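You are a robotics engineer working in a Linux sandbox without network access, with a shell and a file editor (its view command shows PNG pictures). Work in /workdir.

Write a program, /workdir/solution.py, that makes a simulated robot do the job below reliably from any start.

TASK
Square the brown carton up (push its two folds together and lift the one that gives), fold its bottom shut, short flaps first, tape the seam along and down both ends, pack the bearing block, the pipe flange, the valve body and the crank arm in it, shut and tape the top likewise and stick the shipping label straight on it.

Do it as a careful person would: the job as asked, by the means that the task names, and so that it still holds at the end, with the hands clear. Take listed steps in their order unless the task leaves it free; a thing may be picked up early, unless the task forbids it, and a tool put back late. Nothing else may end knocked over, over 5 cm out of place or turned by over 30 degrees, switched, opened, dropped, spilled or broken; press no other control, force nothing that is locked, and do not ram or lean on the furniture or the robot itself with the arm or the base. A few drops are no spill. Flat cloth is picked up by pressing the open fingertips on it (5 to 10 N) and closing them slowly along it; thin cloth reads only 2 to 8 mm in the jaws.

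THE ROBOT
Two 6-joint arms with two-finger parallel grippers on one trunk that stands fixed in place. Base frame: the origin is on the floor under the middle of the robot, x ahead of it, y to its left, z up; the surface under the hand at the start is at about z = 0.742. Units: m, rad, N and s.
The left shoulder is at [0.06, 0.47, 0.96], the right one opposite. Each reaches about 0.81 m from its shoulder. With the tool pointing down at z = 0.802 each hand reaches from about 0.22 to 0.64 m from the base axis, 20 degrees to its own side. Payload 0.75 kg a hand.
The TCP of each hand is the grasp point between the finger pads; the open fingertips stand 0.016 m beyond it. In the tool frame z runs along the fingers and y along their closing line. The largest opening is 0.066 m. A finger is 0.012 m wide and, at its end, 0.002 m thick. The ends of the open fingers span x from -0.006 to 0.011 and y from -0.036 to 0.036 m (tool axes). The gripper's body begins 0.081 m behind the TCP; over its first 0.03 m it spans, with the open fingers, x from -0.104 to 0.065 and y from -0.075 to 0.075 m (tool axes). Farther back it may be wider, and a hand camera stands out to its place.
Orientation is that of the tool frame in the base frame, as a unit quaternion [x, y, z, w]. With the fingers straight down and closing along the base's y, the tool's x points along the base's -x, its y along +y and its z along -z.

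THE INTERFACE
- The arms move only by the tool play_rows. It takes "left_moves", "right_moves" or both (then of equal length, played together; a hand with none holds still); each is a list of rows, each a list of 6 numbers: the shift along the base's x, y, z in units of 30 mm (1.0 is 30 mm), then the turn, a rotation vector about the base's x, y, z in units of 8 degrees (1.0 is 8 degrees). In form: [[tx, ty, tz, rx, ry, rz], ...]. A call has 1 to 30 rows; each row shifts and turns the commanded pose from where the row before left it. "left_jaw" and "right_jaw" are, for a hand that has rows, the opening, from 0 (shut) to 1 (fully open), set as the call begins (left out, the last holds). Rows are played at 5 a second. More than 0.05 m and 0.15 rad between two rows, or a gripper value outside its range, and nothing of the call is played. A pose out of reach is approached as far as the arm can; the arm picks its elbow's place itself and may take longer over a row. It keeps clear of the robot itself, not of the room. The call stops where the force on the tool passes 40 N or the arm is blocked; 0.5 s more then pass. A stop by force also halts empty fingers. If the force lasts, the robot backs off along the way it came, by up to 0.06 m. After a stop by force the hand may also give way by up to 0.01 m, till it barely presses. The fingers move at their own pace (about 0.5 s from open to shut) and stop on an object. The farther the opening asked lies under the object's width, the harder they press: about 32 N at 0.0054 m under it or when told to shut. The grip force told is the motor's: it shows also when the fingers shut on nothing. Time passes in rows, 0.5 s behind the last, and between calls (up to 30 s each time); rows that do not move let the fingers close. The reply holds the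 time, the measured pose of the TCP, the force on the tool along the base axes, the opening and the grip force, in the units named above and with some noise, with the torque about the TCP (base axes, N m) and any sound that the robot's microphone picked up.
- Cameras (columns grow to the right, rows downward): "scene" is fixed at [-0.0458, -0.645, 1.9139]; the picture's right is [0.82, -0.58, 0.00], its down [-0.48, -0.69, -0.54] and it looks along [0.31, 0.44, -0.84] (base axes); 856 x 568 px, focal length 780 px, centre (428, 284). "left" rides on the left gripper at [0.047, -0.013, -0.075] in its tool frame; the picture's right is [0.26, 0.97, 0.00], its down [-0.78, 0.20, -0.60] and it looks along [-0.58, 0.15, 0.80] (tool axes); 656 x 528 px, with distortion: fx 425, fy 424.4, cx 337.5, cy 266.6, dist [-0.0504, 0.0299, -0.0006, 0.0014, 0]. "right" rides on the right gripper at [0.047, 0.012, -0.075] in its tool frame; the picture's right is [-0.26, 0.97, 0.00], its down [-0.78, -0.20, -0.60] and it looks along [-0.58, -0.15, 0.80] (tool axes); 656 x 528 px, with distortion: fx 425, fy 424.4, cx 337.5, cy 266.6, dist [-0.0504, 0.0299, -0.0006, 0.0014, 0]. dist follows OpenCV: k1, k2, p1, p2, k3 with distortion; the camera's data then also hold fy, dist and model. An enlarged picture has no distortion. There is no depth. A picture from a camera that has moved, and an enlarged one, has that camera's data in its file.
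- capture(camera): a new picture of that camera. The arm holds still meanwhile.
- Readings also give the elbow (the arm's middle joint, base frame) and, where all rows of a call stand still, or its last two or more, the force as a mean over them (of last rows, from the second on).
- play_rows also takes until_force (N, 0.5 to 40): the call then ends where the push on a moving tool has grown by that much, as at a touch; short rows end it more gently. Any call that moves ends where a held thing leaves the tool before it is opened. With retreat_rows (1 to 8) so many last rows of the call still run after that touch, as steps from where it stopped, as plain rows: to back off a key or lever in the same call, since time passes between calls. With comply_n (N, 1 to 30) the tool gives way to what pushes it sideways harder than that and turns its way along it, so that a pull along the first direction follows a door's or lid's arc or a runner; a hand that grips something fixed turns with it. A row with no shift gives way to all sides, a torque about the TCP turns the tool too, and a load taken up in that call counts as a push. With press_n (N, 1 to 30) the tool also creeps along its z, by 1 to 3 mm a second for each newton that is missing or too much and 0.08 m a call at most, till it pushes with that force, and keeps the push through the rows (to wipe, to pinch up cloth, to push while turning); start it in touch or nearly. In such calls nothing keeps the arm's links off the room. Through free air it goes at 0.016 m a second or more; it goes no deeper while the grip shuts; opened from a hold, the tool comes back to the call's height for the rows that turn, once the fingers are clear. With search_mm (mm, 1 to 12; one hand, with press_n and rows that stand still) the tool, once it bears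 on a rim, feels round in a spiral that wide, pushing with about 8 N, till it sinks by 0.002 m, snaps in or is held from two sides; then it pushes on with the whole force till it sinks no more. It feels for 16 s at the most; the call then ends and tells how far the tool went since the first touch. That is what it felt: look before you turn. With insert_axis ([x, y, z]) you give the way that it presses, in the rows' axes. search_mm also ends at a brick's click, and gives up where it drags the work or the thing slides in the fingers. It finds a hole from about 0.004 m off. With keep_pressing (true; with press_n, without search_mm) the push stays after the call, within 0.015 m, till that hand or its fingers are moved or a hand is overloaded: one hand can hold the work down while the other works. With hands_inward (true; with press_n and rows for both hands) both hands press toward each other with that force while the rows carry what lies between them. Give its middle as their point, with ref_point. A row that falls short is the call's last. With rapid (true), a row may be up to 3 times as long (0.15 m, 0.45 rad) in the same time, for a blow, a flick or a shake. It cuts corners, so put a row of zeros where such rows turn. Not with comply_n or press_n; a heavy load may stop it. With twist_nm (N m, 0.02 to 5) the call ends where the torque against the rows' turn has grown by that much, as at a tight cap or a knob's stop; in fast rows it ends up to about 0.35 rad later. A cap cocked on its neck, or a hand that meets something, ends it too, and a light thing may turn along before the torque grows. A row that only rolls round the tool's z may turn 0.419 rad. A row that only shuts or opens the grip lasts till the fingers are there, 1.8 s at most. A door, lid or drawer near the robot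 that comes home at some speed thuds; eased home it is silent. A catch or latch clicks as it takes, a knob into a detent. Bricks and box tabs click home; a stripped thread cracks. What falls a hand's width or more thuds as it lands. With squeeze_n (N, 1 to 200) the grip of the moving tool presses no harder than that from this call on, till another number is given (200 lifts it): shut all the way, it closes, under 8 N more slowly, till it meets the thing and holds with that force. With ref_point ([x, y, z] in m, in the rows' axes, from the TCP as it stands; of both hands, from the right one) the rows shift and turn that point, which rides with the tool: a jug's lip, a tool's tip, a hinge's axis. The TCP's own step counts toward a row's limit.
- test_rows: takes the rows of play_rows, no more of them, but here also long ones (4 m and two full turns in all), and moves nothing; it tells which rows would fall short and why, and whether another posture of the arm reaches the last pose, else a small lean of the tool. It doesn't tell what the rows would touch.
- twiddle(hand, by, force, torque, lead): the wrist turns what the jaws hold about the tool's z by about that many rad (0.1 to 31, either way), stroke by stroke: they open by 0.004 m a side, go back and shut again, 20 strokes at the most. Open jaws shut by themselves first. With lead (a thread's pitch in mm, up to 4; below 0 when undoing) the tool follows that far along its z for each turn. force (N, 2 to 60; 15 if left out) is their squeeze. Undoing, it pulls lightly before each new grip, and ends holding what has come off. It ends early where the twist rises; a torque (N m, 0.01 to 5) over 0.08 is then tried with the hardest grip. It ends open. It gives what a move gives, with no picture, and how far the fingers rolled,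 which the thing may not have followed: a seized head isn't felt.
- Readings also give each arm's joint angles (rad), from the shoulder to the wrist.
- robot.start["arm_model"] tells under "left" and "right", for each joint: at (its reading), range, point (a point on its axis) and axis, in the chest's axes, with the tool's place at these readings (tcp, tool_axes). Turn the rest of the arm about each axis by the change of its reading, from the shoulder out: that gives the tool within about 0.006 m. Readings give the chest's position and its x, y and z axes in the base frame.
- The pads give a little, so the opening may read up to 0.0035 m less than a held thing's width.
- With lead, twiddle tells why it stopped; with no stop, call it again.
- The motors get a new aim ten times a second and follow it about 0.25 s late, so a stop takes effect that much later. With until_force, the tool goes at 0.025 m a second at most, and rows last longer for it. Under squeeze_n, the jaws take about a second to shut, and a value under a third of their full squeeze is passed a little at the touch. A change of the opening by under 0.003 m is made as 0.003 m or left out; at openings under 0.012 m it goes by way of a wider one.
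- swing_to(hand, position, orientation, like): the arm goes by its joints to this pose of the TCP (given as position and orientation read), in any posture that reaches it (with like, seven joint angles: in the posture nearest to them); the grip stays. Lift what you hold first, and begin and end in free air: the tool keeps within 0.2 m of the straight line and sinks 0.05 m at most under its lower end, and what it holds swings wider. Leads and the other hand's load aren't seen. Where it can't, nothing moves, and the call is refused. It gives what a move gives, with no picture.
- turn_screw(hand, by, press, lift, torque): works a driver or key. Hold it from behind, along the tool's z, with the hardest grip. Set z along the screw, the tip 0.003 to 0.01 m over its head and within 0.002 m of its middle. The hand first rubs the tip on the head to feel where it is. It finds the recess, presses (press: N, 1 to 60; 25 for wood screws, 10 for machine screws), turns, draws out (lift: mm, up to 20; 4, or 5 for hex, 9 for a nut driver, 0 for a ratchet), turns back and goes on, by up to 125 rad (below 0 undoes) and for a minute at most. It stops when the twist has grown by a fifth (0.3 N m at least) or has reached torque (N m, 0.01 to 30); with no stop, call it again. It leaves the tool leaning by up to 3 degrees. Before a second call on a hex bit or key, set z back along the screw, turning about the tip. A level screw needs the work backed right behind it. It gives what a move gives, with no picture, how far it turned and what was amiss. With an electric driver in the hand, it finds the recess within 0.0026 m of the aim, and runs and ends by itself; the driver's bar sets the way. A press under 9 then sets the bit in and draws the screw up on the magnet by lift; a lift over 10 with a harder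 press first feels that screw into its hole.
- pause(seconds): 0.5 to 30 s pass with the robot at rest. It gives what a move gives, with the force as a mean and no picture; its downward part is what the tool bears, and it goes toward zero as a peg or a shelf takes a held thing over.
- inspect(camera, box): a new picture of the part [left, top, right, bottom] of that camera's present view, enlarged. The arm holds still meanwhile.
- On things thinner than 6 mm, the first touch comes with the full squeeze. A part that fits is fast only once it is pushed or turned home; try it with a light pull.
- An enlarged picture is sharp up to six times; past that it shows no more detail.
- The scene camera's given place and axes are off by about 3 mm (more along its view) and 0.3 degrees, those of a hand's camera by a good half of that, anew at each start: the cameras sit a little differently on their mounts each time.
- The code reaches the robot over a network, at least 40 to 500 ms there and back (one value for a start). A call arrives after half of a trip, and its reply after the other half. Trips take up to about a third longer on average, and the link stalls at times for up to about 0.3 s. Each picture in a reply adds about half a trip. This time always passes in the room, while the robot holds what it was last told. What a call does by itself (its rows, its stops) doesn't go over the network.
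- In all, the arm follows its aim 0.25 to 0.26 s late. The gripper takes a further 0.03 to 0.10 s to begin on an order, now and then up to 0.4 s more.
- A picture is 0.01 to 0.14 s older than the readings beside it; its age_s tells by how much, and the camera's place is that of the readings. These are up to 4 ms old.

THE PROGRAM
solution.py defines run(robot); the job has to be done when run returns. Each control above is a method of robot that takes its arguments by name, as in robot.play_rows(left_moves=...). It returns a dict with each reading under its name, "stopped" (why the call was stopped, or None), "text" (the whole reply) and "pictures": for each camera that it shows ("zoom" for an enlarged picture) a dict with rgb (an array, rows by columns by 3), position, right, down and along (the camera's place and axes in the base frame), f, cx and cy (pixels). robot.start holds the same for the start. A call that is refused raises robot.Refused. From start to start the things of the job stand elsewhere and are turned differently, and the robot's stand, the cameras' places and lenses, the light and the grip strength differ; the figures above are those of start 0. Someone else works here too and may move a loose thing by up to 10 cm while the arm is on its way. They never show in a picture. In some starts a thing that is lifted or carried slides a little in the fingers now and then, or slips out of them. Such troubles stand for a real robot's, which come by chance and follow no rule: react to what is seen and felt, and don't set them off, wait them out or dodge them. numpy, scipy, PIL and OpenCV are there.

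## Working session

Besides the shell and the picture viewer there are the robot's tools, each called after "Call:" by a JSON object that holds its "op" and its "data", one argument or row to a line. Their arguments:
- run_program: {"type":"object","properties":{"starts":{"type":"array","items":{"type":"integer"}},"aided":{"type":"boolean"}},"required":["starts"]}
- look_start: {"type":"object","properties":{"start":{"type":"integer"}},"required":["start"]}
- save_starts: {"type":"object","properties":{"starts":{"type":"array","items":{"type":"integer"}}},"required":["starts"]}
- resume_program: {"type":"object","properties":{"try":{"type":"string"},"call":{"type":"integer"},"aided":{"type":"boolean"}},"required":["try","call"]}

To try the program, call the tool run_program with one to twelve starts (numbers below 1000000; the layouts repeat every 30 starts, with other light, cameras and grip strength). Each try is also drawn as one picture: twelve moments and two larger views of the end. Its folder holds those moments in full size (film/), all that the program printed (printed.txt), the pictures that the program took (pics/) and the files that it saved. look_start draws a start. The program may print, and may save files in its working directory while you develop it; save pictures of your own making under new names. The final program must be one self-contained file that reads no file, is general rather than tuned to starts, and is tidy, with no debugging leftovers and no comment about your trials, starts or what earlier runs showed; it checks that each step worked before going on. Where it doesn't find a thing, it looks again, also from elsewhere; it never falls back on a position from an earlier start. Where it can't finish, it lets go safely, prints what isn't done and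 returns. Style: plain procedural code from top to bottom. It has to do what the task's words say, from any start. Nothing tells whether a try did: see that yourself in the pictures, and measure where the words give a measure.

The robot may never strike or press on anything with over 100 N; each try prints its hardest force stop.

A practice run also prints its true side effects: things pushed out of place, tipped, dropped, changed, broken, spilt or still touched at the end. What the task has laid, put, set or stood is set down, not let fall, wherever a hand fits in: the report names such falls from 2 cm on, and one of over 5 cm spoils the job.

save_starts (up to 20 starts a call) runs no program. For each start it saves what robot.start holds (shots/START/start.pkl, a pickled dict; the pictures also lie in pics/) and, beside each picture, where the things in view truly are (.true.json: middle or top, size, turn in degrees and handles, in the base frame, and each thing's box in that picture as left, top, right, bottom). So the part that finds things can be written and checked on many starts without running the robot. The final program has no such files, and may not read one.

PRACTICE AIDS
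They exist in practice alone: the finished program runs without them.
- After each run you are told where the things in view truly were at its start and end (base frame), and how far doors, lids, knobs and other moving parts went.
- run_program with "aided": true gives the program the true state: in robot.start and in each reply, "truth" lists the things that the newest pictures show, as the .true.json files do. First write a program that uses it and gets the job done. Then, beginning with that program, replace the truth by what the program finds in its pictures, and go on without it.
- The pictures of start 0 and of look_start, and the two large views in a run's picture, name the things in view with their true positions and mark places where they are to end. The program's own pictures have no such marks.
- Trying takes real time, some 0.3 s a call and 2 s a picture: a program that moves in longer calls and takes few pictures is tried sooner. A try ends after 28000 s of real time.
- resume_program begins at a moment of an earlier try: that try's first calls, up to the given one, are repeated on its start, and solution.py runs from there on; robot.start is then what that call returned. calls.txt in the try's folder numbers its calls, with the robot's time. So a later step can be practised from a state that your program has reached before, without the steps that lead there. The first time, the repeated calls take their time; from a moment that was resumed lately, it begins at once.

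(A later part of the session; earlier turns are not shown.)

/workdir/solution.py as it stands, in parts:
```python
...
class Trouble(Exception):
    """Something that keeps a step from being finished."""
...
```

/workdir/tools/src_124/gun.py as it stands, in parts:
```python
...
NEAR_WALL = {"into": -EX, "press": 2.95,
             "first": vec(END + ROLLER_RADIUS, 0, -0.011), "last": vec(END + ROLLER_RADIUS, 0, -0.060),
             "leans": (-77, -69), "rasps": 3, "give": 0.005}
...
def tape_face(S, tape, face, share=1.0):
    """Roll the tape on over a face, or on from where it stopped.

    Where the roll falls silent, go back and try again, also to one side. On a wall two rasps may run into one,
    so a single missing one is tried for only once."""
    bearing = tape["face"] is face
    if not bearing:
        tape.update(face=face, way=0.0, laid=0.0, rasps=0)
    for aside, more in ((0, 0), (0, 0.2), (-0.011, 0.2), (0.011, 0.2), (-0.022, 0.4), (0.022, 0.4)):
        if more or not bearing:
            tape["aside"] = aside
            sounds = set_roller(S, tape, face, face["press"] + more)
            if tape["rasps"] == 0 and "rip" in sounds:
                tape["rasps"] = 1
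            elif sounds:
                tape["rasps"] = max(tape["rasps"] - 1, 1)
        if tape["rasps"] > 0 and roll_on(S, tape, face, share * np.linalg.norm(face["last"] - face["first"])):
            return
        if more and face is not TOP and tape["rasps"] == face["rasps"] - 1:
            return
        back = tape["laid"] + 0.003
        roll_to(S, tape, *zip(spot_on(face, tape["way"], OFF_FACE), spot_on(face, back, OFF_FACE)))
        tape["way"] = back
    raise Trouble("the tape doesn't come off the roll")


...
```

```bash
cd /workdir && cp tools/built_125.py solution.py; for d in runs/128_start*; do echo $d $(cat $d/printed.txt | cut -c1-80); grep -h "^shove\|^84 \[-\|^84 \[[0-9]*\.[0-9]*, -*[0-9.]*, [0-9.]*\] \[" $d/log.txt | cut -c1-120; done
```

```text
runs/128_start6002
shove 0.095 [34, 37, 28, 22, 20, 16] 0.8034
84 [-31.2242, 8.3113, 7.3981] [198.4006, -30.7784, 152.8481]
runs/128_start6007
shove 0.105 [39, 43, 29, 16, 13, 11] 0.659
84 [-14.4222, 23.7587, 6.1696] [207.6299, -30.3409, 153.9432]
runs/128_start6013
shove 0.095 [34, 39, 31, 29, 28, 24] 0.9617
84 [-27.7098, 9.3683, 5.0418] [201.7885, -33.8193, 153.9236]
runs/128_start6016
shove 0.125 [34, 35, 25, 13, 16, 16] 0.788
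84 [-2.0608, -35.0648, 4.7761] [237.6144, -31.7296, 153.9199]
runs/128_start6021
shove 0.115 [34, 39, 26, 15, 17, 15] 0.686
84 [-5.0525, 22.005, 5.0937] [220.3982, -33.0755, 154.4105]
runs/128_start6025
shove 0.115 [37, 40, 29, 14, 15, 13] 0.76
84 [-9.379, -27.0314, 6.096] [223.0515, -34.5536, 155.7199]
runs/128_start6027
shove 0.125 [36, 36, 27, 10, 11, 11] 0.9411
84 [5.09, 18.1681, 6.6853] [229.9431, -32.0853, 153.3575]
```

```bash
cd /workdir; for s in 6007 6013 6021; do echo "== $s"; grep -c "" runs/128_start$s/log.txt; grep -h "^== saved\|^again\|^retry\|NEAR\|^shown\|^tape" runs/128_start$s/log.txt | cut -c1-100 | tr '\n' ';'; echo; done; grep -n "note(" src/gun.py src/seam.py | cut -c1-170 | head -20
```

```text
== 6007
271
== saved seen call 61 t 107.0;== saved square call 138 t 254.3;== saved up call 162 t 291.3;== saved short1 call 227 t 387.7;taped [0.459, 0.002, 0.868] 152.0 90 fbf=90 kbf=90 lbf=90 lw=87 rbf=91;tape [0.43, 0.37, nan, 0.75, 0.71, 0.72, 0.72, 0.72, 0.72, 0.74, 0.75, 0.76, 0.86, 0.67, 0.68, 0.68,;== saved tape1 call 382 t 627.4;
== 6013
283
== saved seen call 58 t 98.5;== saved square call 116 t 211.9;== saved up call 136 t 244.4;== saved short1 call 203 t 337.6;taped [0.452, 0.018, 0.868] 152.0 90 fbf=90 kbf=90 lbf=90 lw=88 rbf=93;tape [0.43, 0.38, 0.39, 0.91, 0.91, 0.91, 0.92, 0.91, 0.92, 0.9, 0.89, 0.84, 0.8, 0.76, 0.79, 0.81, ;== saved tape1 call 387 t 601.3;
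== 6021
286
== saved seen call 58 t 104.7;== saved square call 146 t 276.3;== saved up call 168 t 312.5;== saved short1 call 234 t 411.7;taped [0.453, 0.004, 0.868] 151.0 90 fbf=90 kbf=90 lbf=90 lw=88 rbf=90;tape [0.5, 0.41, 0.44, 0.72, 0.84, 0.84, 0.87, 0.86, 0.88, 0.91, 0.92, 0.93, 0.93, 0.92, 0.67, 0.65,;== saved tape1 call 388 t 647.1;
src/gun.py:77:    note("grip", X[0, :3] * 1000, X[0, 3:] / DEG, droop_of(grip) / DEG, score)
src/gun.py:109:            note("raise", ease("right", poses)[0])
src/gun.py:132:    note("lay", ease("right", poses)[0])
src/gun.py:141:    note("laid", lag(S, "right") * 1000)
src/gun.py:150:        note("gun off", gap(frame, goal)[0], gap(frame, goal)[1] / DEG)
src/gun.py:214:    note("r %d %d %d L%d P %.1f %.1f lag %.0f %.0f %.0f" % (*(np.atleast_2d(places)[-1] + tape["aside"] * EY) * 1000, np.ravel(lean)[-1], *push[::2], *(np.
src/seam.py:25:    note("end view", end, x[:3] / DEG, x[3], facing(x))
src/seam.py:44:    note("tape", np.round(contrast, 2))
```

```bash
cd /workdir && sed -n 214,216p src/gun.py | cut -c150-420; grep -h "^r 1[2-9][0-9] -*[0-9]* -[0-9]\|^grip" runs/128_start6013/log.txt | awk '/^r 1[2-9]/{f=1} f' | cut -c1-130 | head -48
```

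```text
 *(np.atleast_2d(places)[-1] + tape["aside"] * EY - roller_at(S, tape)) * 1000), true_side(S), *[l[7:22] for l in S["reply"]["text"].split("\n") if l.startswith("heard")])


r 137 0 -11 L-77 P 0.0 0.0 lag -0 -6 1 [z -17 y -2 yaw 0] rip
grip [-0.7969, -0.9023, 0.9313] [-0.4697, -2.8115, 0.8781] 51.5957 0.7104
r 137 0 -11 L-77 P 0.0 0.0 lag -1 -4 0 [z -14 y 5 yaw -2]
r 125 0 -11 L-77 P -1.2 -0.0 lag 1 -2 -2 [z -15 y 7 yaw -3] rip
r 120 0 -19 L-75 P -3.0 -0.6 lag -0 -4 -2 [z -29 y 8 yaw -3]
r 120 -1 -28 L-74 P -3.0 -0.8 lag 1 -6 -3 [z -39 y 7 yaw -3]
r 137 0 -42 L-71 P 0.0 0.0 lag -0 -2 -1 [z -63 y 7 yaw -3]
grip [-1.6232, 0.3331, 1.2149] [-0.1102, 2.999, 4.5505] 48.5241 0.7629
r 137 0 -42 L-71 P 0.0 0.0 lag 1 -2 -1 [z -48 y -5 yaw 1]
r 125 0 -42 L-71 P -1.3 -0.0 lag 3 -1 -4 [z -46 y -5 yaw 1]
r 120 0 -42 L-71 P -3.2 -0.0 lag -1 -2 -4 [z -46 y -4 yaw 1]
r 121 0 -42 L-71 P -3.2 -0.0 lag 0 -2 -2 [z -48 y -5 yaw 1]
r 121 -1 -42 L-71 P -3.4 -0.0 lag -0 -3 -2 [z -48 y -5 yaw 1]
r 121 -2 -42 L-71 P -3.4 -0.0 lag 1 -3 -3 [z -48 y -3 yaw 0]
r 121 -2 -42 L-71 P -3.4 -0.0 lag 0 -2 -3 [z -48 y -4 yaw 0]
r 121 -2 -51 L-70 P -3.4 -0.6 lag 3 -1 -2 [z -61 y 3 yaw -2]
grip [-0.9902, 0.5306, 1.2327] [-0.6529, 1.5578, 1.4478] 46.8802 0.7071
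r 160 0 -55 L-41 P 0.0 0.0 lag -2 1 0 [z -62 y 4 yaw -1]
grip [1.7392, -0.8172, -1.442] [0.0558, -3.7521, -0.7788] 50.6656 0.7601
```

```bash
cd /workdir && python3 - <<'EOF'
p='/workdir/src/gun.py'; s=open(p).read()
old='''    raise Trouble("the tape doesn't come off the roll")
'''
new='''    if face is not NEAR_WALL or tape["rasps"] == 0:
        raise Trouble("the tape doesn't come off the roll")
'''
assert s.count(old)==1
open(p,'w').write(s.replace(old,new))
EOF
python3 tools/build.py && python3 -c "import solution" && diff tools/built_125.py solution.py; cp solution.py tools/built_129.py; rm -rf tools/src_129; cp -r src tools/src_129; md5sum solution.py
```

```text
unused: [] twice: []
2837 lines, longest 128
1839c1839,1842
<     feel(S, hand, -EZ, 0.02, step=0.003, behind=0.003)
---
>     for _ in range(3):
>         feel(S, hand, -EZ, 0.02, step=0.003, behind=0.003)
>         if tool(S, hand)[2, 3] < T[2, 3] + 0.004:
>             break
2176c2179,2180
<     raise Trouble("the tape doesn't come off the roll")
---
>     if face is not NEAR_WALL or tape["rasps"] == 0:
>         raise Trouble("the tape doesn't come off the roll")
2544,2546c2548,2553
<     steps = [(a * DEG, 0.095 * (a - 38) / 46) for a in np.linspace(38, 84, 7)[1:]]
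<     move(S, [stop_pose(low, stop + shift, 0.007, a) for a, shift in steps],
<          [lifted(a, shift) for a, shift in steps], step=0.008)
---
>     angles, shares = np.linspace(38, 84, 7)[1:] * DEG, np.linspace(0, 1, 7)[1:]
>     for shove in np.arange(0.095, 0.14, 0.01):
>         stops = [stop_pose(low, stop + shove * share, 0.007, a) for a, share in zip(angles, shares)]
>         if min(room_for(T, obstacles(S), JAW) for T in stops) > 0.01:
>             break
>     move(S, stops, [lifted(a, shove * share) for a, share in zip(angles, shares)], step=0.008)
7bd5a174ae8a2320ee4cf5fb9397669f  solution.py
```

Call:
{"op": "run_program", "data": {
  "starts": [7022,7023,7027,7036,7037,7041,7043,7044,7045,7046,7047,7048],
  "aided": false
}}

```text
start 7022: the program ran to its end; ended at 1840 s after 1202 calls; force stops 7, the hardest at 42 N; side effects: none; picture: runs/129_start7022/film.png
truly, at the start (base frame, m): brown carton middle [0.43, 0.025, 0.744], turned -90.0 degrees; bearing block middle [0.435, 0.369, 0.754], turned -28.0 degrees; brown carton inside top [0.385, 0.025, 0.82], turned -90.0 degrees; pipe flange middle [0.273, -0.281, 0.757], turned -61.0 degrees; valve body middle [0.286, 0.367, 0.757], turned -24.0 degrees; crank arm middle [0.311, -0.532, 0.752], turned -16.0 degrees; shipping label middle [0.45, 0.26, 0.815], turned -90.0 degrees; brown carton back bottom flap middle [0.341, -0.125, 0.753], turned to 0.0 degrees (shut 90.0, open 0.0); brown carton back wall middle [0.43, -0.125, 0.753], turned to 178.0 degrees (shut 90.0, open 0.0); brown carton front bottom flap middle [0.341, 0.025, 0.744], turned to 0.0 degrees (shut 90.0, open 0.0); brown carton left bottom flap middle [0.345, 0.06, 0.75], turned to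 0.0 degrees (shut 90.0, open 0.0); brown carton left wall middle [0.43, 0.06, 0.75], turned to 2.0 degrees (shut 90.0, open 0.0); brown carton back top flap middle [0.519, -0.125, 0.753], turned to 0.0 degrees (shut 90.0, open 0.0); brown carton front top flap middle [0.519, 0.025, 0.744], turned to 0.0 degrees (shut 90.0, open 0.0); brown carton left top flap middle [0.515, 0.06, 0.75], turned to 0.0 degrees (shut 90.0, open 0.0); label feeder middle [0.476, 0.26, 0.777], turned -90.0 degrees
truly, at the end (base frame, m): brown carton middle [0.384, 0.039, 0.794], turned -25.0 degrees; shipping label middle [0.369, 0.002, 0.847], turned -115.0 degrees; label feeder middle [0.476, 0.26, 0.777], turned -90.0 degrees; red tape gun middle [0.512, -0.366, 0.769], turned 28.0 degrees; brown carton back wall middle [0.324, -0.103, 0.794], turned to 92.4 degrees (shut 90.0, open 0.0); brown carton back top flap middle [0.34, -0.068, 0.845], turned to 90.1 degrees (shut 90.0, open 0.0); brown carton right top flap middle [0.42, -0.065, 0.841], turned to 90.2 degrees (shut 90.0, open 0.0); brown carton right wall middle [0.455, -0.08, 0.794], turned to 87.6 degrees (shut 90.0, open 0.0); brown carton left top flap middle [0.288, 0.001, 0.841], turned to 90.0 degrees (shut 90.0, open 0.0); brown carton left wall middle [0.252, 0.016, 0.794], turned to 87.6 degrees (shut 90.0, open 0.0); brown carton front top flap middle [0.367, 0.004, 0.845], turned to 90.3 degrees (shut 90.0, open 0.0)
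truly, parts that move: brown carton back bottom flap turns from 90 (shut) to 0 (open) degrees: 0 at the start, 0 to 90.3 on the way, 90 at the end; brown carton back wall turns from 90 (shut) to 0 (open) degrees: 178 at the start, 45 to 178 on the way, 92.4 at the end; brown carton front bottom flap turns from 90 (shut) to 0 (open) degrees: 0 at the start, 0 to 90.3 on the way, 90 at the end; brown carton left bottom flap turns from 90 (shut) to 0 (open) degrees: 0 at the start, 0 to 140.5 on the way, 89.7 at the end; brown carton left wall turns from 90 (shut) to 0 (open) degrees: 2 at the start, 2 to 135 on the way, 87.6 at the end; brown carton back top flap turns from 90 (shut) to 0 (open) degrees: 0 at the start, -165.5 to 90.3 on the way, 90.1 at the end; brown carton front top flap turns from 90 (shut) to 0 (open) degrees: 0 at the start, -112 to 90.3 on the way, 90.3 at the end; brown carton left top flap turns from 90 (shut) to 0 (open) degrees: 0 at the start, -1.4 to 146.1 on the way, 90 at the end
the crank arm isn't in the jaws
the arms were stopped in row 1 (right hand): the force on the tool passed its limit at 40 N (the readings are from after the stop); the commanded pose is now the measured one
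the arms were stopped in row 1 (left hand): the force on the tool passed its limit at 40 N (the readings are from after the stop); the commanded pose is now the measured one
the arms were stopped in row 1 (left hand): the force on the tool passed its limit at 40 N (the readings are from after the stop); the commanded pose is now the measured one
the arms were stopped in row 1 (left hand): the force on the tool passed its limit at 42 N (the readings are from after the stop); the commanded pose is now the measured one
the arms were stopped in row 1 (left hand): the force on the tool passed its limit at 40 N (the readings are from after the stop); the commanded pose is now the measured one
the arms were stopped in row 1 (left hand): the force on the tool passed its limit at 40 N (the readings are from after the stop); the commanded pose is now the measured one
the arms were stopped in row 1 (left hand): the force on the tool passed its limit at 41 N (the readings are from after the stop); the commanded pose is now the measured one
The carton is packed, taped and labelled.

start 7023: the program ran to its end; ended at 1419 s after 906 calls; force stops 0; side effects: none; picture: runs/129_start7023/film.png
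truly, at the start (base frame, m): brown carton middle [0.393, -0.025, 0.744], turned -77.0 degrees; bearing block middle [0.323, 0.351, 0.754], turned 129.0 degrees; brown carton inside top [0.349, -0.035, 0.82], turned -77.0 degrees; pipe flange middle [0.288, -0.272, 0.756], turned -89.0 degrees; valve body middle [0.308, 0.479, 0.757], turned 122.0 degrees; crank arm middle [0.334, -0.504, 0.752], turned 36.0 degrees; shipping label middle [0.45, 0.308, 0.815], turned -100.0 degrees; brown carton back wall middle [0.426, -0.171, 0.753], turned to 178.0 degrees (shut 90.0, open 0.0); brown carton back bottom flap middle [0.339, -0.191, 0.753], turned to 0.0 degrees (shut 90.0, open 0.0); brown carton back top flap middle [0.513, -0.152, 0.753], turned to 0.0 degrees (shut 90.0, open 0.0); brown carton front bottom flap middle [0.306, -0.045, 0.744], turned to 0.0 degrees (shut 90.0, open 0.0); brown carton left wall middle [0.385, 0.009, 0.75], turned to 2.0 degrees (shut 90.0, open 0.0); brown carton left bottom flap middle [0.302, -0.01, 0.75], turned to 0.0 degrees (shut 90.0, open 0.0); brown carton left top flap middle [0.468, 0.028, 0.75], turned to 0.0 degrees (shut 90.0, open 0.0); brown carton front top flap middle [0.479, -0.005, 0.744], turned to 0.0 degrees (shut 90.0, open 0.0); label feeder middle [0.475, 0.303, 0.777], turned -100.0 degrees
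truly, at the end (base frame, m): brown carton middle [0.388, 0.048, 0.794], turned -27.0 degrees; shipping label middle [0.372, 0.009, 0.847], turned -117.0 degrees; label feeder middle [0.475, 0.303, 0.777], turned -100.0 degrees; red tape gun middle [0.53, -0.343, 0.769], turned 15.0 degrees; brown carton back wall middle [0.324, -0.092, 0.794], turned to 92.5 degrees (shut 90.0, open 0.0); brown carton back top flap middle [0.341, -0.058, 0.845], turned to 89.6 degrees (shut 90.0, open 0.0); brown carton right top flap middle [0.421, -0.057, 0.841], turned to 90.2 degrees (shut 90.0, open 0.0); brown carton left top flap middle [0.291, 0.012, 0.841], turned to 90.0 degrees (shut 90.0, open 0.0); brown carton left wall middle [0.256, 0.028, 0.794], turned to 87.5 degrees (shut 90.0, open 0.0); brown carton front top flap middle [0.371, 0.014, 0.845], turned to 90.3 degrees (shut 90.0, open 0.0); brown carton right wall middle [0.456, -0.073, 0.794], turned to 87.5 degrees (shut 90.0, open 0.0)
truly, parts that move: brown carton back wall turns from 90 (shut) to 0 (open) degrees: 178 at the start, 45 to 178 on the way, 92.5 at the end; brown carton back bottom flap turns from 90 (shut) to 0 (open) degrees: 0 at the start, 0 to 90.3 on the way, 90 at the end; brown carton back top flap turns from 90 (shut) to 0 (open) degrees: 0 at the start, -82 to 90.3 on the way, 89.6 at the end; brown carton front bottom flap turns from 90 (shut) to 0 (open) degrees: 0 at the start, 0 to 90.3 on the way, 90 at the end; brown carton left wall turns from 90 (shut) to 0 (open) degrees: 2 at the start, 2 to 135 on the way, 87.5 at the end; brown carton left bottom flap turns from 90 (shut) to 0 (open) degrees: 0 at the start, 0 to 151.4 on the way, 89.7 at the end; brown carton left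 top flap turns from 90 (shut) to 0 (open) degrees: 0 at the start, 0 to 144.8 on the way, 90 at the end; brown carton front top flap turns from 90 (shut) to 0 (open) degrees: 0 at the start, -82.1 to 90.4 on the way, 90.3 at the end
it found no way there; nothing moved
The carton is packed, taped and labelled.

start 7027: the program ran to its end; ended at 1654 s after 850 calls; force stops 0; side effects: none; picture: runs/129_start7027/film.png
truly, at the start (base frame, m): brown carton middle [0.488, 0.025, 0.744], turned -101.0 degrees; bearing block middle [0.414, 0.215, 0.754], turned -1.0 degrees; brown carton inside top [0.444, 0.034, 0.82], turned -101.0 degrees; pipe flange middle [0.358, -0.292, 0.757], turned 63.0 degrees; valve body middle [0.463, 0.406, 0.757], turned 124.0 degrees; crank arm middle [0.371, -0.409, 0.752], turned -62.0 degrees; shipping label middle [0.511, 0.274, 0.815], turned -88.0 degrees; brown carton back bottom flap middle [0.373, -0.106, 0.753], turned to 0.0 degrees (shut 90.0, open 0.0); brown carton right bottom flap middle [0.371, -0.141, 0.746], turned to -0.0 degrees (shut 90.0, open 0.0); brown carton back wall middle [0.46, -0.122, 0.753], turned to 178.0 degrees (shut 90.0, open 0.0); brown carton right wall middle [0.454, -0.157, 0.746], turned to 2.0 degrees (shut 90.0, open 0.0); brown carton front bottom flap middle [0.401, 0.042, 0.744], turned to 0.0 degrees (shut 90.0, open 0.0); brown carton left bottom flap middle [0.411, 0.076, 0.75], turned to 0.0 degrees (shut 90.0, open 0.0); brown carton back top flap middle [0.548, -0.138, 0.753], turned to 0.0 degrees (shut 90.0, open 0.0); brown carton right top flap middle [0.537, -0.172, 0.746], turned to -0.0 degrees (shut 90.0, open 0.0); brown carton left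 wall middle [0.495, 0.06, 0.75], turned to 2.0 degrees (shut 90.0, open 0.0)
truly, at the end (base frame, m): brown carton middle [0.431, 0.05, 0.794], turned -25.0 degrees; shipping label middle [0.418, 0.013, 0.847], turned -115.0 degrees; label feeder middle [0.537, 0.275, 0.777], turned -88.0 degrees; brown carton back wall middle [0.371, -0.092, 0.794], turned to 92.0 degrees (shut 90.0, open 0.0); brown carton back top flap middle [0.387, -0.057, 0.845], turned to 89.5 degrees (shut 90.0, open 0.0); red tape gun middle [0.579, -0.386, 0.769], turned 26.0 degrees; brown carton left top flap middle [0.335, 0.011, 0.841], turned to 90.0 degrees (shut 90.0, open 0.0); brown carton left wall middle [0.299, 0.026, 0.794], turned to 88.0 degrees (shut 90.0, open 0.0); brown carton right top flap middle [0.468, -0.053, 0.841], turned to 90.0 degrees (shut 90.0, open 0.0); brown carton front top flap middle [0.415, 0.015, 0.845], turned to 90.3 degrees (shut 90.0, open 0.0); brown carton back bottom flap middle [0.387, -0.057, 0.744], turned to 90.0 degrees (shut 90.0, open 0.0)
truly, parts that move: brown carton back bottom flap turns from 90 (shut) to 0 (open) degrees: 0 at the start, -1.7 to 90.3 on the way, 90 at the end; brown carton right bottom flap turns from 90 (shut) to 0 (open) degrees: -0 at the start, -0 to 146.8 on the way, 89.7 at the end; brown carton back wall turns from 90 (shut) to 0 (open) degrees: 178 at the start, 45 to 178 on the way, 92 at the end; brown carton right wall turns from 90 (shut) to 0 (open) degrees: 2 at the start, 2 to 135 on the way, 88 at the end; brown carton front bottom flap turns from 90 (shut) to 0 (open) degrees: 0 at the start, -1.4 to 90.3 on the way, 90 at the end; brown carton left bottom flap turns from 90 (shut) to 0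 (open) degrees: 0 at the start, 0 to 139.7 on the way, 89.7 at the end; brown carton back top flap turns from 90 (shut) to 0 (open) degrees: 0 at the start, -81 to 90.3 on the way, 89.5 at the end; brown carton right top flap turns from 90 (shut) to 0 (open) degrees: -0 at the start, -0 to 143.4 on the way, 90 at the end
The carton is packed, taped and labelled.

start 7036: the program ran to its end; ended at 1259 s after 838 calls; force stops 0; side effects: none; picture: runs/129_start7036/film.png
truly, at the start (base frame, m): brown carton middle [0.36, 0.046, 0.744], turned -102.0 degrees; bearing block middle [0.302, 0.283, 0.754], turned -49.0 degrees; brown carton inside top [0.316, 0.056, 0.82], turned -102.0 degrees; pipe flange middle [0.276, -0.316, 0.756], turned -85.0 degrees; valve body middle [0.324, 0.41, 0.757], turned -42.0 degrees; crank arm middle [0.26, -0.444, 0.752], turned 130.0 degrees; shipping label middle [0.424, 0.296, 0.815], turned -86.0 degrees; label feeder middle [0.45, 0.298, 0.777], turned -86.0 degrees; brown carton left wall middle [0.367, 0.081, 0.75], turned to 2.0 degrees (shut 90.0, open 0.0); brown carton left bottom flap middle [0.284, 0.099, 0.75], turned to 0.0 degrees (shut 90.0, open 0.0); brown carton left top flap middle [0.45, 0.063, 0.75], turned to 0.0 degrees (shut 90.0, open 0.0); brown carton back bottom flap middle [0.242, -0.081, 0.753], turned to 0.0 degrees (shut 90.0, open 0.0); brown carton back wall middle [0.328, -0.1, 0.753], turned to 178.0 degrees (shut 90.0, open 0.0); brown carton front bottom flap middle [0.273, 0.065, 0.744], turned to 0.0 degrees (shut 90.0, open 0.0); brown carton front top flap middle [0.447, 0.028, 0.744], turned to 0.0 degrees (shut 90.0, open 0.0); brown carton back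 top flap middle [0.415, -0.119, 0.753], turned to 0.0 degrees (shut 90.0, open 0.0)
truly, at the end (base frame, m): brown carton middle [0.396, 0.037, 0.794], turned -27.0 degrees; shipping label middle [0.38, 0.001, 0.847], turned -117.0 degrees; label feeder middle [0.45, 0.298, 0.777], turned -86.0 degrees; red tape gun middle [0.471, -0.35, 0.769], turned 32.0 degrees; brown carton back wall middle [0.327, -0.1, 0.794], turned to 90.4 degrees (shut 90.0, open 0.0); brown carton back top flap middle [0.344, -0.066, 0.845], turned to 89.6 degrees (shut 90.0, open 0.0); brown carton right top flap middle [0.427, -0.065, 0.841], turned to 90.0 degrees (shut 90.0, open 0.0); brown carton right wall middle [0.461, -0.082, 0.794], turned to 89.6 degrees (shut 90.0, open 0.0); brown carton left top flap middle [0.296, 0.002, 0.841], turned to 90.0 degrees (shut 90.0, open 0.0); brown carton left wall middle [0.261, 0.019, 0.794], turned to 89.6 degrees (shut 90.0, open 0.0); brown carton front top flap middle [0.378, 0.003, 0.845], turned to 90.3 degrees (shut 90.0, open 0.0)
truly, parts that move: brown carton left wall turns from 90 (shut) to 0 (open) degrees: 2 at the start, 2 to 135 on the way, 89.6 at the end; brown carton left bottom flap turns from 90 (shut) to 0 (open) degrees: 0 at the start, 0 to 142.6 on the way, 89.7 at the end; brown carton left top flap turns from 90 (shut) to 0 (open) degrees: 0 at the start, 0 to 138.6 on the way, 90 at the end; brown carton back bottom flap turns from 90 (shut) to 0 (open) degrees: 0 at the start, -1.8 to 90.3 on the way, 90 at the end; brown carton back wall turns from 90 (shut) to 0 (open) degrees: 178 at the start, 45 to 178 on the way, 90.4 at the end; brown carton front bottom flap turns from 90 (shut) to 0 (open)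 degrees: 0 at the start, -13.1 to 90.3 on the way, 90 at the end; brown carton front top flap turns from 90 (shut) to 0 (open) degrees: 0 at the start, -82.1 to 90.3 on the way, 90.3 at the end; brown carton back top flap turns from 90 (shut) to 0 (open) degrees: 0 at the start, -76.2 to 90.3 on the way, 89.6 at the end
The carton is packed, taped and labelled.

start 7037: the program ran to its end; ended at 1310 s after 837 calls; force stops 0; side effects: none; picture: runs/129_start7037/film.png
truly, at the start (base frame, m): brown carton middle [0.419, 0.032, 0.744], turned -103.0 degrees; bearing block middle [0.315, 0.334, 0.754], turned 153.0 degrees; brown carton inside top [0.375, 0.042, 0.82], turned -103.0 degrees; pipe flange middle [0.266, -0.299, 0.756], turned -24.0 degrees; valve body middle [0.261, 0.49, 0.757], turned -125.0 degrees; crank arm middle [0.317, -0.504, 0.752], turned -24.0 degrees; shipping label middle [0.432, 0.313, 0.815], turned -79.0 degrees; label feeder middle [0.458, 0.318, 0.777], turned -79.0 degrees; brown carton back bottom flap middle [0.298, -0.094, 0.753], turned to 0.0 degrees (shut 90.0, open 0.0); brown carton back wall middle [0.385, -0.114, 0.753], turned to 178.0 degrees (shut 90.0, open 0.0); brown carton back top flap middle [0.472, -0.134, 0.753], turned to 0.0 degrees (shut 90.0, open 0.0); brown carton front bottom flap middle [0.332, 0.052, 0.744], turned to 0.0 degrees (shut 90.0, open 0.0); brown carton left bottom flap middle [0.344, 0.085, 0.75], turned to 0.0 degrees (shut 90.0, open 0.0); brown carton left wall middle [0.426, 0.066, 0.75], turned to 2.0 degrees (shut 90.0, open 0.0); brown carton front top flap middle [0.505, 0.012, 0.744], turned to 0.0 degrees (shut 90.0, open 0.0); brown carton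 left top flap middle [0.509, 0.047, 0.75], turned to 0.0 degrees (shut 90.0, open 0.0)
truly, at the end (base frame, m): brown carton middle [0.375, 0.022, 0.794], turned -25.0 degrees; shipping label middle [0.356, -0.018, 0.847], turned -115.0 degrees; label feeder middle [0.458, 0.318, 0.777], turned -79.0 degrees; red tape gun middle [0.498, -0.357, 0.769], turned -5.0 degrees; brown carton back wall middle [0.313, -0.118, 0.794], turned to 91.0 degrees (shut 90.0, open 0.0); brown carton back top flap middle [0.329, -0.084, 0.845], turned to 90.0 degrees (shut 90.0, open 0.0); brown carton right wall middle [0.446, -0.095, 0.794], turned to 89.0 degrees (shut 90.0, open 0.0); brown carton left top flap middle [0.277, -0.017, 0.841], turned to 90.0 degrees (shut 90.0, open 0.0); brown carton front top flap middle [0.359, -0.012, 0.845], turned to 90.3 degrees (shut 90.0, open 0.0)
truly, parts that move: brown carton back bottom flap turns from 90 (shut) to 0 (open) degrees: 0 at the start, 0 to 90.3 on the way, 90 at the end; brown carton back wall turns from 90 (shut) to 0 (open) degrees: 178 at the start, 45 to 178 on the way, 91 at the end; brown carton back top flap turns from 90 (shut) to 0 (open) degrees: 0 at the start, -79.8 to 90.3 on the way, 90 at the end; brown carton front bottom flap turns from 90 (shut) to 0 (open) degrees: 0 at the start, 0 to 90.3 on the way, 90 at the end; brown carton left bottom flap turns from 90 (shut) to 0 (open) degrees: 0 at the start, 0 to 141.9 on the way, 89.7 at the end; brown carton left wall turns from 90 (shut) to 0 (open) degrees: 2 at the start, 2 to 135 on the way, 89 at the end; brown carton front top flap turns from 90 (shut) to 0 (open) degrees: 0 at the start, -87.3 to 90.3 on the way, 90.3 at the end; brown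 carton left top flap turns from 90 (shut) to 0 (open) degrees: 0 at the start, 0 to 138.6 on the way, 90 at the end
The carton is packed, taped and labelled.

start 7041: the program ran to its end; ended at 1355 s after 918 calls; force stops 0; side effects: none; picture: runs/129_start7041/film.png
truly, at the start (base frame, m): brown carton middle [0.503, 0.02, 0.744], turned -105.0 degrees; bearing block middle [0.384, 0.289, 0.754], turned -172.0 degrees; brown carton inside top [0.46, 0.032, 0.82], turned -105.0 degrees; pipe flange middle [0.362, -0.301, 0.756], turned -126.0 degrees; valve body middle [0.484, 0.417, 0.757], turned 72.0 degrees; crank arm middle [0.373, -0.415, 0.752], turned -101.0 degrees; shipping label middle [0.496, 0.261, 0.815], turned -78.0 degrees; brown carton back bottom flap middle [0.378, -0.102, 0.753], turned to 0.0 degrees (shut 90.0, open 0.0); brown carton back wall middle [0.464, -0.124, 0.753], turned to 178.0 degrees (shut 90.0, open 0.0); brown carton left bottom flap middle [0.43, 0.076, 0.75], turned to 0.0 degrees (shut 90.0, open 0.0); brown carton front bottom flap middle [0.417, 0.043, 0.744], turned to 0.0 degrees (shut 90.0, open 0.0); brown carton back top flap middle [0.55, -0.147, 0.753], turned to 0.0 degrees (shut 90.0, open 0.0); label feeder middle [0.522, 0.267, 0.777], turned -78.0 degrees; brown carton left wall middle [0.512, 0.054, 0.75], turned to 2.0 degrees (shut 90.0, open 0.0); brown carton front top flap middle [0.588, -0.003, 0.744], turned to 0.0 degrees (shut 90.0, open 0.0); brown carton left top flap middle [0.594, 0.032, 0.75], turned to 0.0 degrees (shut 90.0, open 0.0)
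truly, at the end (base frame, m): brown carton middle [0.44, 0.047, 0.794], turned -26.0 degrees; shipping label middle [0.426, 0.006, 0.847], turned -116.0 degrees; label feeder middle [0.522, 0.267, 0.777], turned -78.0 degrees; brown carton back wall middle [0.378, -0.094, 0.794], turned to 92.5 degrees (shut 90.0, open 0.0); brown carton back top flap middle [0.394, -0.059, 0.845], turned to 89.8 degrees (shut 90.0, open 0.0); brown carton left top flap middle [0.343, 0.011, 0.841], turned to 90.0 degrees (shut 90.0, open 0.0); red tape gun middle [0.604, -0.417, 0.769], turned -7.0 degrees; brown carton left wall middle [0.308, 0.026, 0.794], turned to 87.5 degrees (shut 90.0, open 0.0); brown carton right top flap middle [0.474, -0.057, 0.841], turned to 90.0 degrees (shut 90.0, open 0.0); brown carton front top flap middle [0.423, 0.013, 0.845], turned to 90.3 degrees (shut 90.0, open 0.0)
truly, parts that move: brown carton back bottom flap turns from 90 (shut) to 0 (open) degrees: 0 at the start, -1.5 to 90.3 on the way, 90 at the end; brown carton back wall turns from 90 (shut) to 0 (open) degrees: 178 at the start, 45 to 178 on the way, 92.5 at the end; brown carton left bottom flap turns from 90 (shut) to 0 (open) degrees: 0 at the start, 0 to 147.9 on the way, 89.7 at the end; brown carton front bottom flap turns from 90 (shut) to 0 (open) degrees: 0 at the start, -0.9 to 90.3 on the way, 90 at the end; brown carton back top flap turns from 90 (shut) to 0 (open) degrees: 0 at the start, -78.1 to 90.3 on the way, 89.8 at the end; brown carton left wall turns from 90 (shut) to 0 (open) degrees: 2 at the start, 2 to 135 on the way, 87.5 at the end; brown carton front top flap turns from 90 (shut) to 0 (open) degrees: 0 at the start, -82 to 90.3 on the way, 90.3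 at the end; brown carton left top flap turns from 90 (shut) to 0 (open) degrees: 0 at the start, 0 to 144.9 on the way, 90 at the end
The carton is packed, taped and labelled.

start 7043: the program ran to its end; ended at 1351 s after 775 calls; force stops 0; side effects: none; picture: runs/129_start7043/film.png
truly, at the start (base frame, m): brown carton middle [0.392, 0.085, 0.744], turned -90.0 degrees; bearing block middle [0.326, 0.352, 0.754], turned -139.0 degrees; brown carton inside top [0.348, 0.085, 0.82], turned -90.0 degrees; pipe flange middle [0.32, -0.349, 0.756], turned 12.0 degrees; valve body middle [0.495, 0.447, 0.757], turned -19.0 degrees; crank arm middle [0.325, -0.44, 0.752], turned -29.0 degrees; shipping label middle [0.443, 0.329, 0.815], turned -101.0 degrees; label feeder middle [0.468, 0.324, 0.777], turned -101.0 degrees; brown carton back bottom flap middle [0.305, -0.066, 0.753], turned to 0.0 degrees (shut 90.0, open 0.0); brown carton back wall middle [0.394, -0.065, 0.753], turned to 178.0 degrees (shut 90.0, open 0.0); brown carton left top flap middle [0.477, 0.121, 0.75], turned to 0.0 degrees (shut 90.0, open 0.0); brown carton left wall middle [0.392, 0.12, 0.75], turned to 2.0 degrees (shut 90.0, open 0.0); brown carton back top flap middle [0.482, -0.064, 0.753], turned to 0.0 degrees (shut 90.0, open 0.0); brown carton front top flap middle [0.481, 0.086, 0.744], turned to 0.0 degrees (shut 90.0, open 0.0); brown carton front bottom flap middle [0.304, 0.084, 0.744], turned to 0.0 degrees (shut 90.0, open 0.0); brown carton left bottom flap middle [0.307, 0.119, 0.75], turned to 0.0 degrees (shut 90.0, open 0.0)
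truly, at the end (base frame, m): brown carton middle [0.381, 0.03, 0.794], turned -26.0 degrees; shipping label middle [0.366, -0.007, 0.847], turned -116.0 degrees; label feeder middle [0.468, 0.324, 0.777], turned -101.0 degrees; brown carton back wall middle [0.317, -0.11, 0.794], turned to 91.6 degrees (shut 90.0, open 0.0); brown carton back top flap middle [0.334, -0.076, 0.845], turned to 90.0 degrees (shut 90.0, open 0.0); brown carton right top flap middle [0.415, -0.073, 0.839], turned to 93.4 degrees (shut 90.0, open 0.0); red tape gun middle [0.561, -0.345, 0.769], turned -1.0 degrees; brown carton right wall middle [0.449, -0.089, 0.794], turned to 88.4 degrees (shut 90.0, open 0.0); brown carton left top flap middle [0.283, -0.007, 0.841], turned to 90.0 degrees (shut 90.0, open 0.0); brown carton front top flap middle [0.364, -0.005, 0.845], turned to 90.3 degrees (shut 90.0, open 0.0); brown carton left wall middle [0.248, 0.009, 0.794], turned to 88.4 degrees (shut 90.0, open 0.0)
truly, parts that move: brown carton back bottom flap turns from 90 (shut) to 0 (open) degrees: 0 at the start, 0 to 90.3 on the way, 90 at the end; brown carton back wall turns from 90 (shut) to 0 (open) degrees: 178 at the start, 45 to 178 on the way, 91.6 at the end; brown carton left top flap turns from 90 (shut) to 0 (open) degrees: 0 at the start, 0 to 138.7 on the way, 90 at the end; brown carton left wall turns from 90 (shut) to 0 (open) degrees: 2 at the start, 2 to 135 on the way, 88.4 at the end; brown carton back top flap turns from 90 (shut) to 0 (open) degrees: 0 at the start, -81.2 to 90.5 on the way, 90 at the end; brown carton front top flap turns from 90 (shut) to 0 (open) degrees: 0 at the start, -86 to 90.4 on the way, 90.3 at the end; brown carton front bottom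 flap turns from 90 (shut) to 0 (open) degrees: 0 at the start, 0 to 90.3 on the way, 90 at the end; brown carton left bottom flap turns from 90 (shut) to 0 (open) degrees: 0 at the start, 0 to 150 on the way, 89.7 at the end
Giving up, since the controller broke the call off; the robot may have moved. Not done: sticking the label on.

start 7044: the program ran to its end; ended at 1959 s after 1095 calls; force stops 0; side effects: none; picture: runs/129_start7044/film.png
truly, at the start (base frame, m): brown carton middle [0.43, 0.014, 0.744], turned -71.0 degrees; bearing block middle [0.391, 0.261, 0.754], turned 82.0 degrees; brown carton inside top [0.387, 0.0, 0.82], turned -71.0 degrees; pipe flange middle [0.344, -0.342, 0.756], turned -103.0 degrees; valve body middle [0.382, 0.388, 0.757], turned 70.0 degrees; crank arm middle [0.331, -0.504, 0.752], turned 26.0 degrees; shipping label middle [0.506, 0.284, 0.815], turned -91.0 degrees; brown carton back bottom flap middle [0.394, -0.156, 0.753], turned to 0.0 degrees (shut 90.0, open 0.0); brown carton front bottom flap middle [0.346, -0.014, 0.744], turned to 0.0 degrees (shut 90.0, open 0.0); brown carton left bottom flap middle [0.338, 0.02, 0.75], turned to 0.0 degrees (shut 90.0, open 0.0); brown carton back wall middle [0.478, -0.128, 0.753], turned to 178.0 degrees (shut 90.0, open 0.0); brown carton left wall middle [0.418, 0.048, 0.75], turned to 2.0 degrees (shut 90.0, open 0.0); brown carton back top flap middle [0.562, -0.099, 0.753], turned to 0.0 degrees (shut 90.0, open 0.0); brown carton left top flap middle [0.499, 0.075, 0.75], turned to 0.0 degrees (shut 90.0, open 0.0); brown carton front top flap middle [0.514, 0.043, 0.744], turned to 0.0 degrees (shut 90.0, open 0.0); label feeder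 middle [0.532, 0.283, 0.777], turned -91.0 degrees
truly, at the end (base frame, m): brown carton middle [0.436, 0.043, 0.794], turned -25.0 degrees; shipping label middle [0.422, 0.003, 0.847], turned -115.0 degrees; label feeder middle [0.532, 0.283, 0.777], turned -91.0 degrees; red tape gun middle [0.549, -0.412, 0.769], turned 31.0 degrees; brown carton back wall middle [0.374, -0.097, 0.794], turned to 91.4 degrees (shut 90.0, open 0.0); brown carton back top flap middle [0.391, -0.063, 0.845], turned to 89.8 degrees (shut 90.0, open 0.0); brown carton left top flap middle [0.339, 0.005, 0.841], turned to 90.0 degrees (shut 90.0, open 0.0); brown carton right top flap middle [0.472, -0.059, 0.841], turned to 90.0 degrees (shut 90.0, open 0.0); brown carton left wall middle [0.304, 0.02, 0.794], turned to 88.6 degrees (shut 90.0, open 0.0); brown carton front top flap middle [0.42, 0.009, 0.845], turned to 90.3 degrees (shut 90.0, open 0.0)
truly, parts that move: brown carton back bottom flap turns from 90 (shut) to 0 (open) degrees: 0 at the start, -1.6 to 90.4 on the way, 90 at the end; brown carton front bottom flap turns from 90 (shut) to 0 (open) degrees: 0 at the start, -2 to 90.3 on the way, 90 at the end; brown carton left bottom flap turns from 90 (shut) to 0 (open) degrees: 0 at the start, 0 to 144.5 on the way, 89.7 at the end; brown carton back wall turns from 90 (shut) to 0 (open) degrees: 178 at the start, 45 to 178 on the way, 91.4 at the end; brown carton left wall turns from 90 (shut) to 0 (open) degrees: 2 at the start, 2 to 135 on the way, 88.6 at the end; brown carton back top flap turns from 90 (shut) to 0 (open) degrees: 0 at the start, -80.5 to 90.3 on the way, 89.8 at the end; brown carton left top flap turns from 90 (shut) to 0 (open) degrees: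 0 at the start, 0 to 145.5 on the way, 90 at the end; brown carton front top flap turns from 90 (shut) to 0 (open) degrees: 0 at the start, -83.6 to 90.3 on the way, 90.3 at the end
the tape doesn't come off the roll
the arms were stopped in row 8 (right hand): the held thing left the tool; the commanded pose is now the measured one
the tape gun has slipped out of the hand
The carton is packed, taped and labelled.

start 7045: the program ran to its end; ended at 1326 s after 829 calls; force stops 0; side effects: none; picture: runs/129_start7045/film.png
truly, at the start (base frame, m): brown carton middle [0.479, 0.001, 0.744], turned -112.0 degrees; bearing block middle [0.445, 0.236, 0.754], turned 96.0 degrees; brown carton inside top [0.437, 0.018, 0.82], turned -112.0 degrees; pipe flange middle [0.337, -0.276, 0.757], turned -30.0 degrees; valve body middle [0.386, 0.436, 0.757], turned 145.0 degrees; crank arm middle [0.349, -0.431, 0.752], turned -71.0 degrees; shipping label middle [0.58, 0.254, 0.815], turned -91.0 degrees; brown carton back bottom flap middle [0.341, -0.105, 0.753], turned to 0.0 degrees (shut 90.0, open 0.0); brown carton right bottom flap middle [0.332, -0.139, 0.746], turned to -0.0 degrees (shut 90.0, open 0.0); brown carton back wall middle [0.423, -0.138, 0.753], turned to 178.0 degrees (shut 90.0, open 0.0); brown carton front bottom flap middle [0.396, 0.034, 0.744], turned to 0.0 degrees (shut 90.0, open 0.0); brown carton left bottom flap middle [0.413, 0.065, 0.75], turned to 0.0 degrees (shut 90.0, open 0.0); brown carton back top flap middle [0.506, -0.171, 0.753], turned to 0.0 degrees (shut 90.0, open 0.0); brown carton left wall middle [0.492, 0.034, 0.75], turned to 2.0 degrees (shut 90.0, open 0.0); brown carton front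 top flap middle [0.561, -0.031, 0.744], turned to 0.0 degrees (shut 90.0, open 0.0); brown carton left top flap middle [0.571, 0.003, 0.75], turned to 0.0 degrees (shut 90.0, open 0.0)
truly, at the end (base frame, m): brown carton middle [0.41, 0.046, 0.794], turned -20.0 degrees; shipping label middle [0.399, 0.008, 0.847], turned -110.0 degrees; brown carton back wall middle [0.362, -0.099, 0.794], turned to 91.7 degrees (shut 90.0, open 0.0); brown carton back top flap middle [0.375, -0.064, 0.845], turned to 89.6 degrees (shut 90.0, open 0.0); red tape gun middle [0.567, -0.382, 0.769], turned 26.0 degrees; brown carton right top flap middle [0.455, -0.053, 0.841], turned to 90.0 degrees (shut 90.0, open 0.0); label feeder middle [0.606, 0.253, 0.777], turned -91.0 degrees; brown carton left top flap middle [0.317, 0.0, 0.841], turned to 90.0 degrees (shut 90.0, open 0.0); brown carton front top flap middle [0.397, 0.011, 0.845], turned to 90.3 degrees (shut 90.0, open 0.0); brown carton left wall middle [0.281, 0.012, 0.794], turned to 88.3 degrees (shut 90.0, open 0.0)
truly, parts that move: brown carton back bottom flap turns from 90 (shut) to 0 (open) degrees: 0 at the start, -0.3 to 90.4 on the way, 90 at the end; brown carton right bottom flap turns from 90 (shut) to 0 (open) degrees: -0 at the start, -0 to 148.7 on the way, 89.7 at the end; brown carton back wall turns from 90 (shut) to 0 (open) degrees: 178 at the start, 45 to 178 on the way, 91.7 at the end; brown carton front bottom flap turns from 90 (shut) to 0 (open) degrees: 0 at the start, 0 to 90.3 on the way, 90 at the end; brown carton left bottom flap turns from 90 (shut) to 0 (open) degrees: 0 at the start, 0 to 141.9 on the way, 89.7 at the end; brown carton back top flap turns from 90 (shut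) to 0 (open) degrees: 0 at the start, -78 to 90.3 on the way, 89.6 at the end; brown carton left wall turns from 90 (shut) to 0 (open) degrees: 2 at the start, 2 to 135 on the way, 88.3 at the end; brown carton front top flap turns from 90 (shut) to 0 (open) degrees: 0 at the start, -85.6 to 90.3 on the way, 90.3 at the end
The carton is packed, taped and labelled.

start 7046: the program ran to its end; ended at 1331 s after 858 calls; force stops 0; side effects: none; picture: runs/129_start7046/film.png
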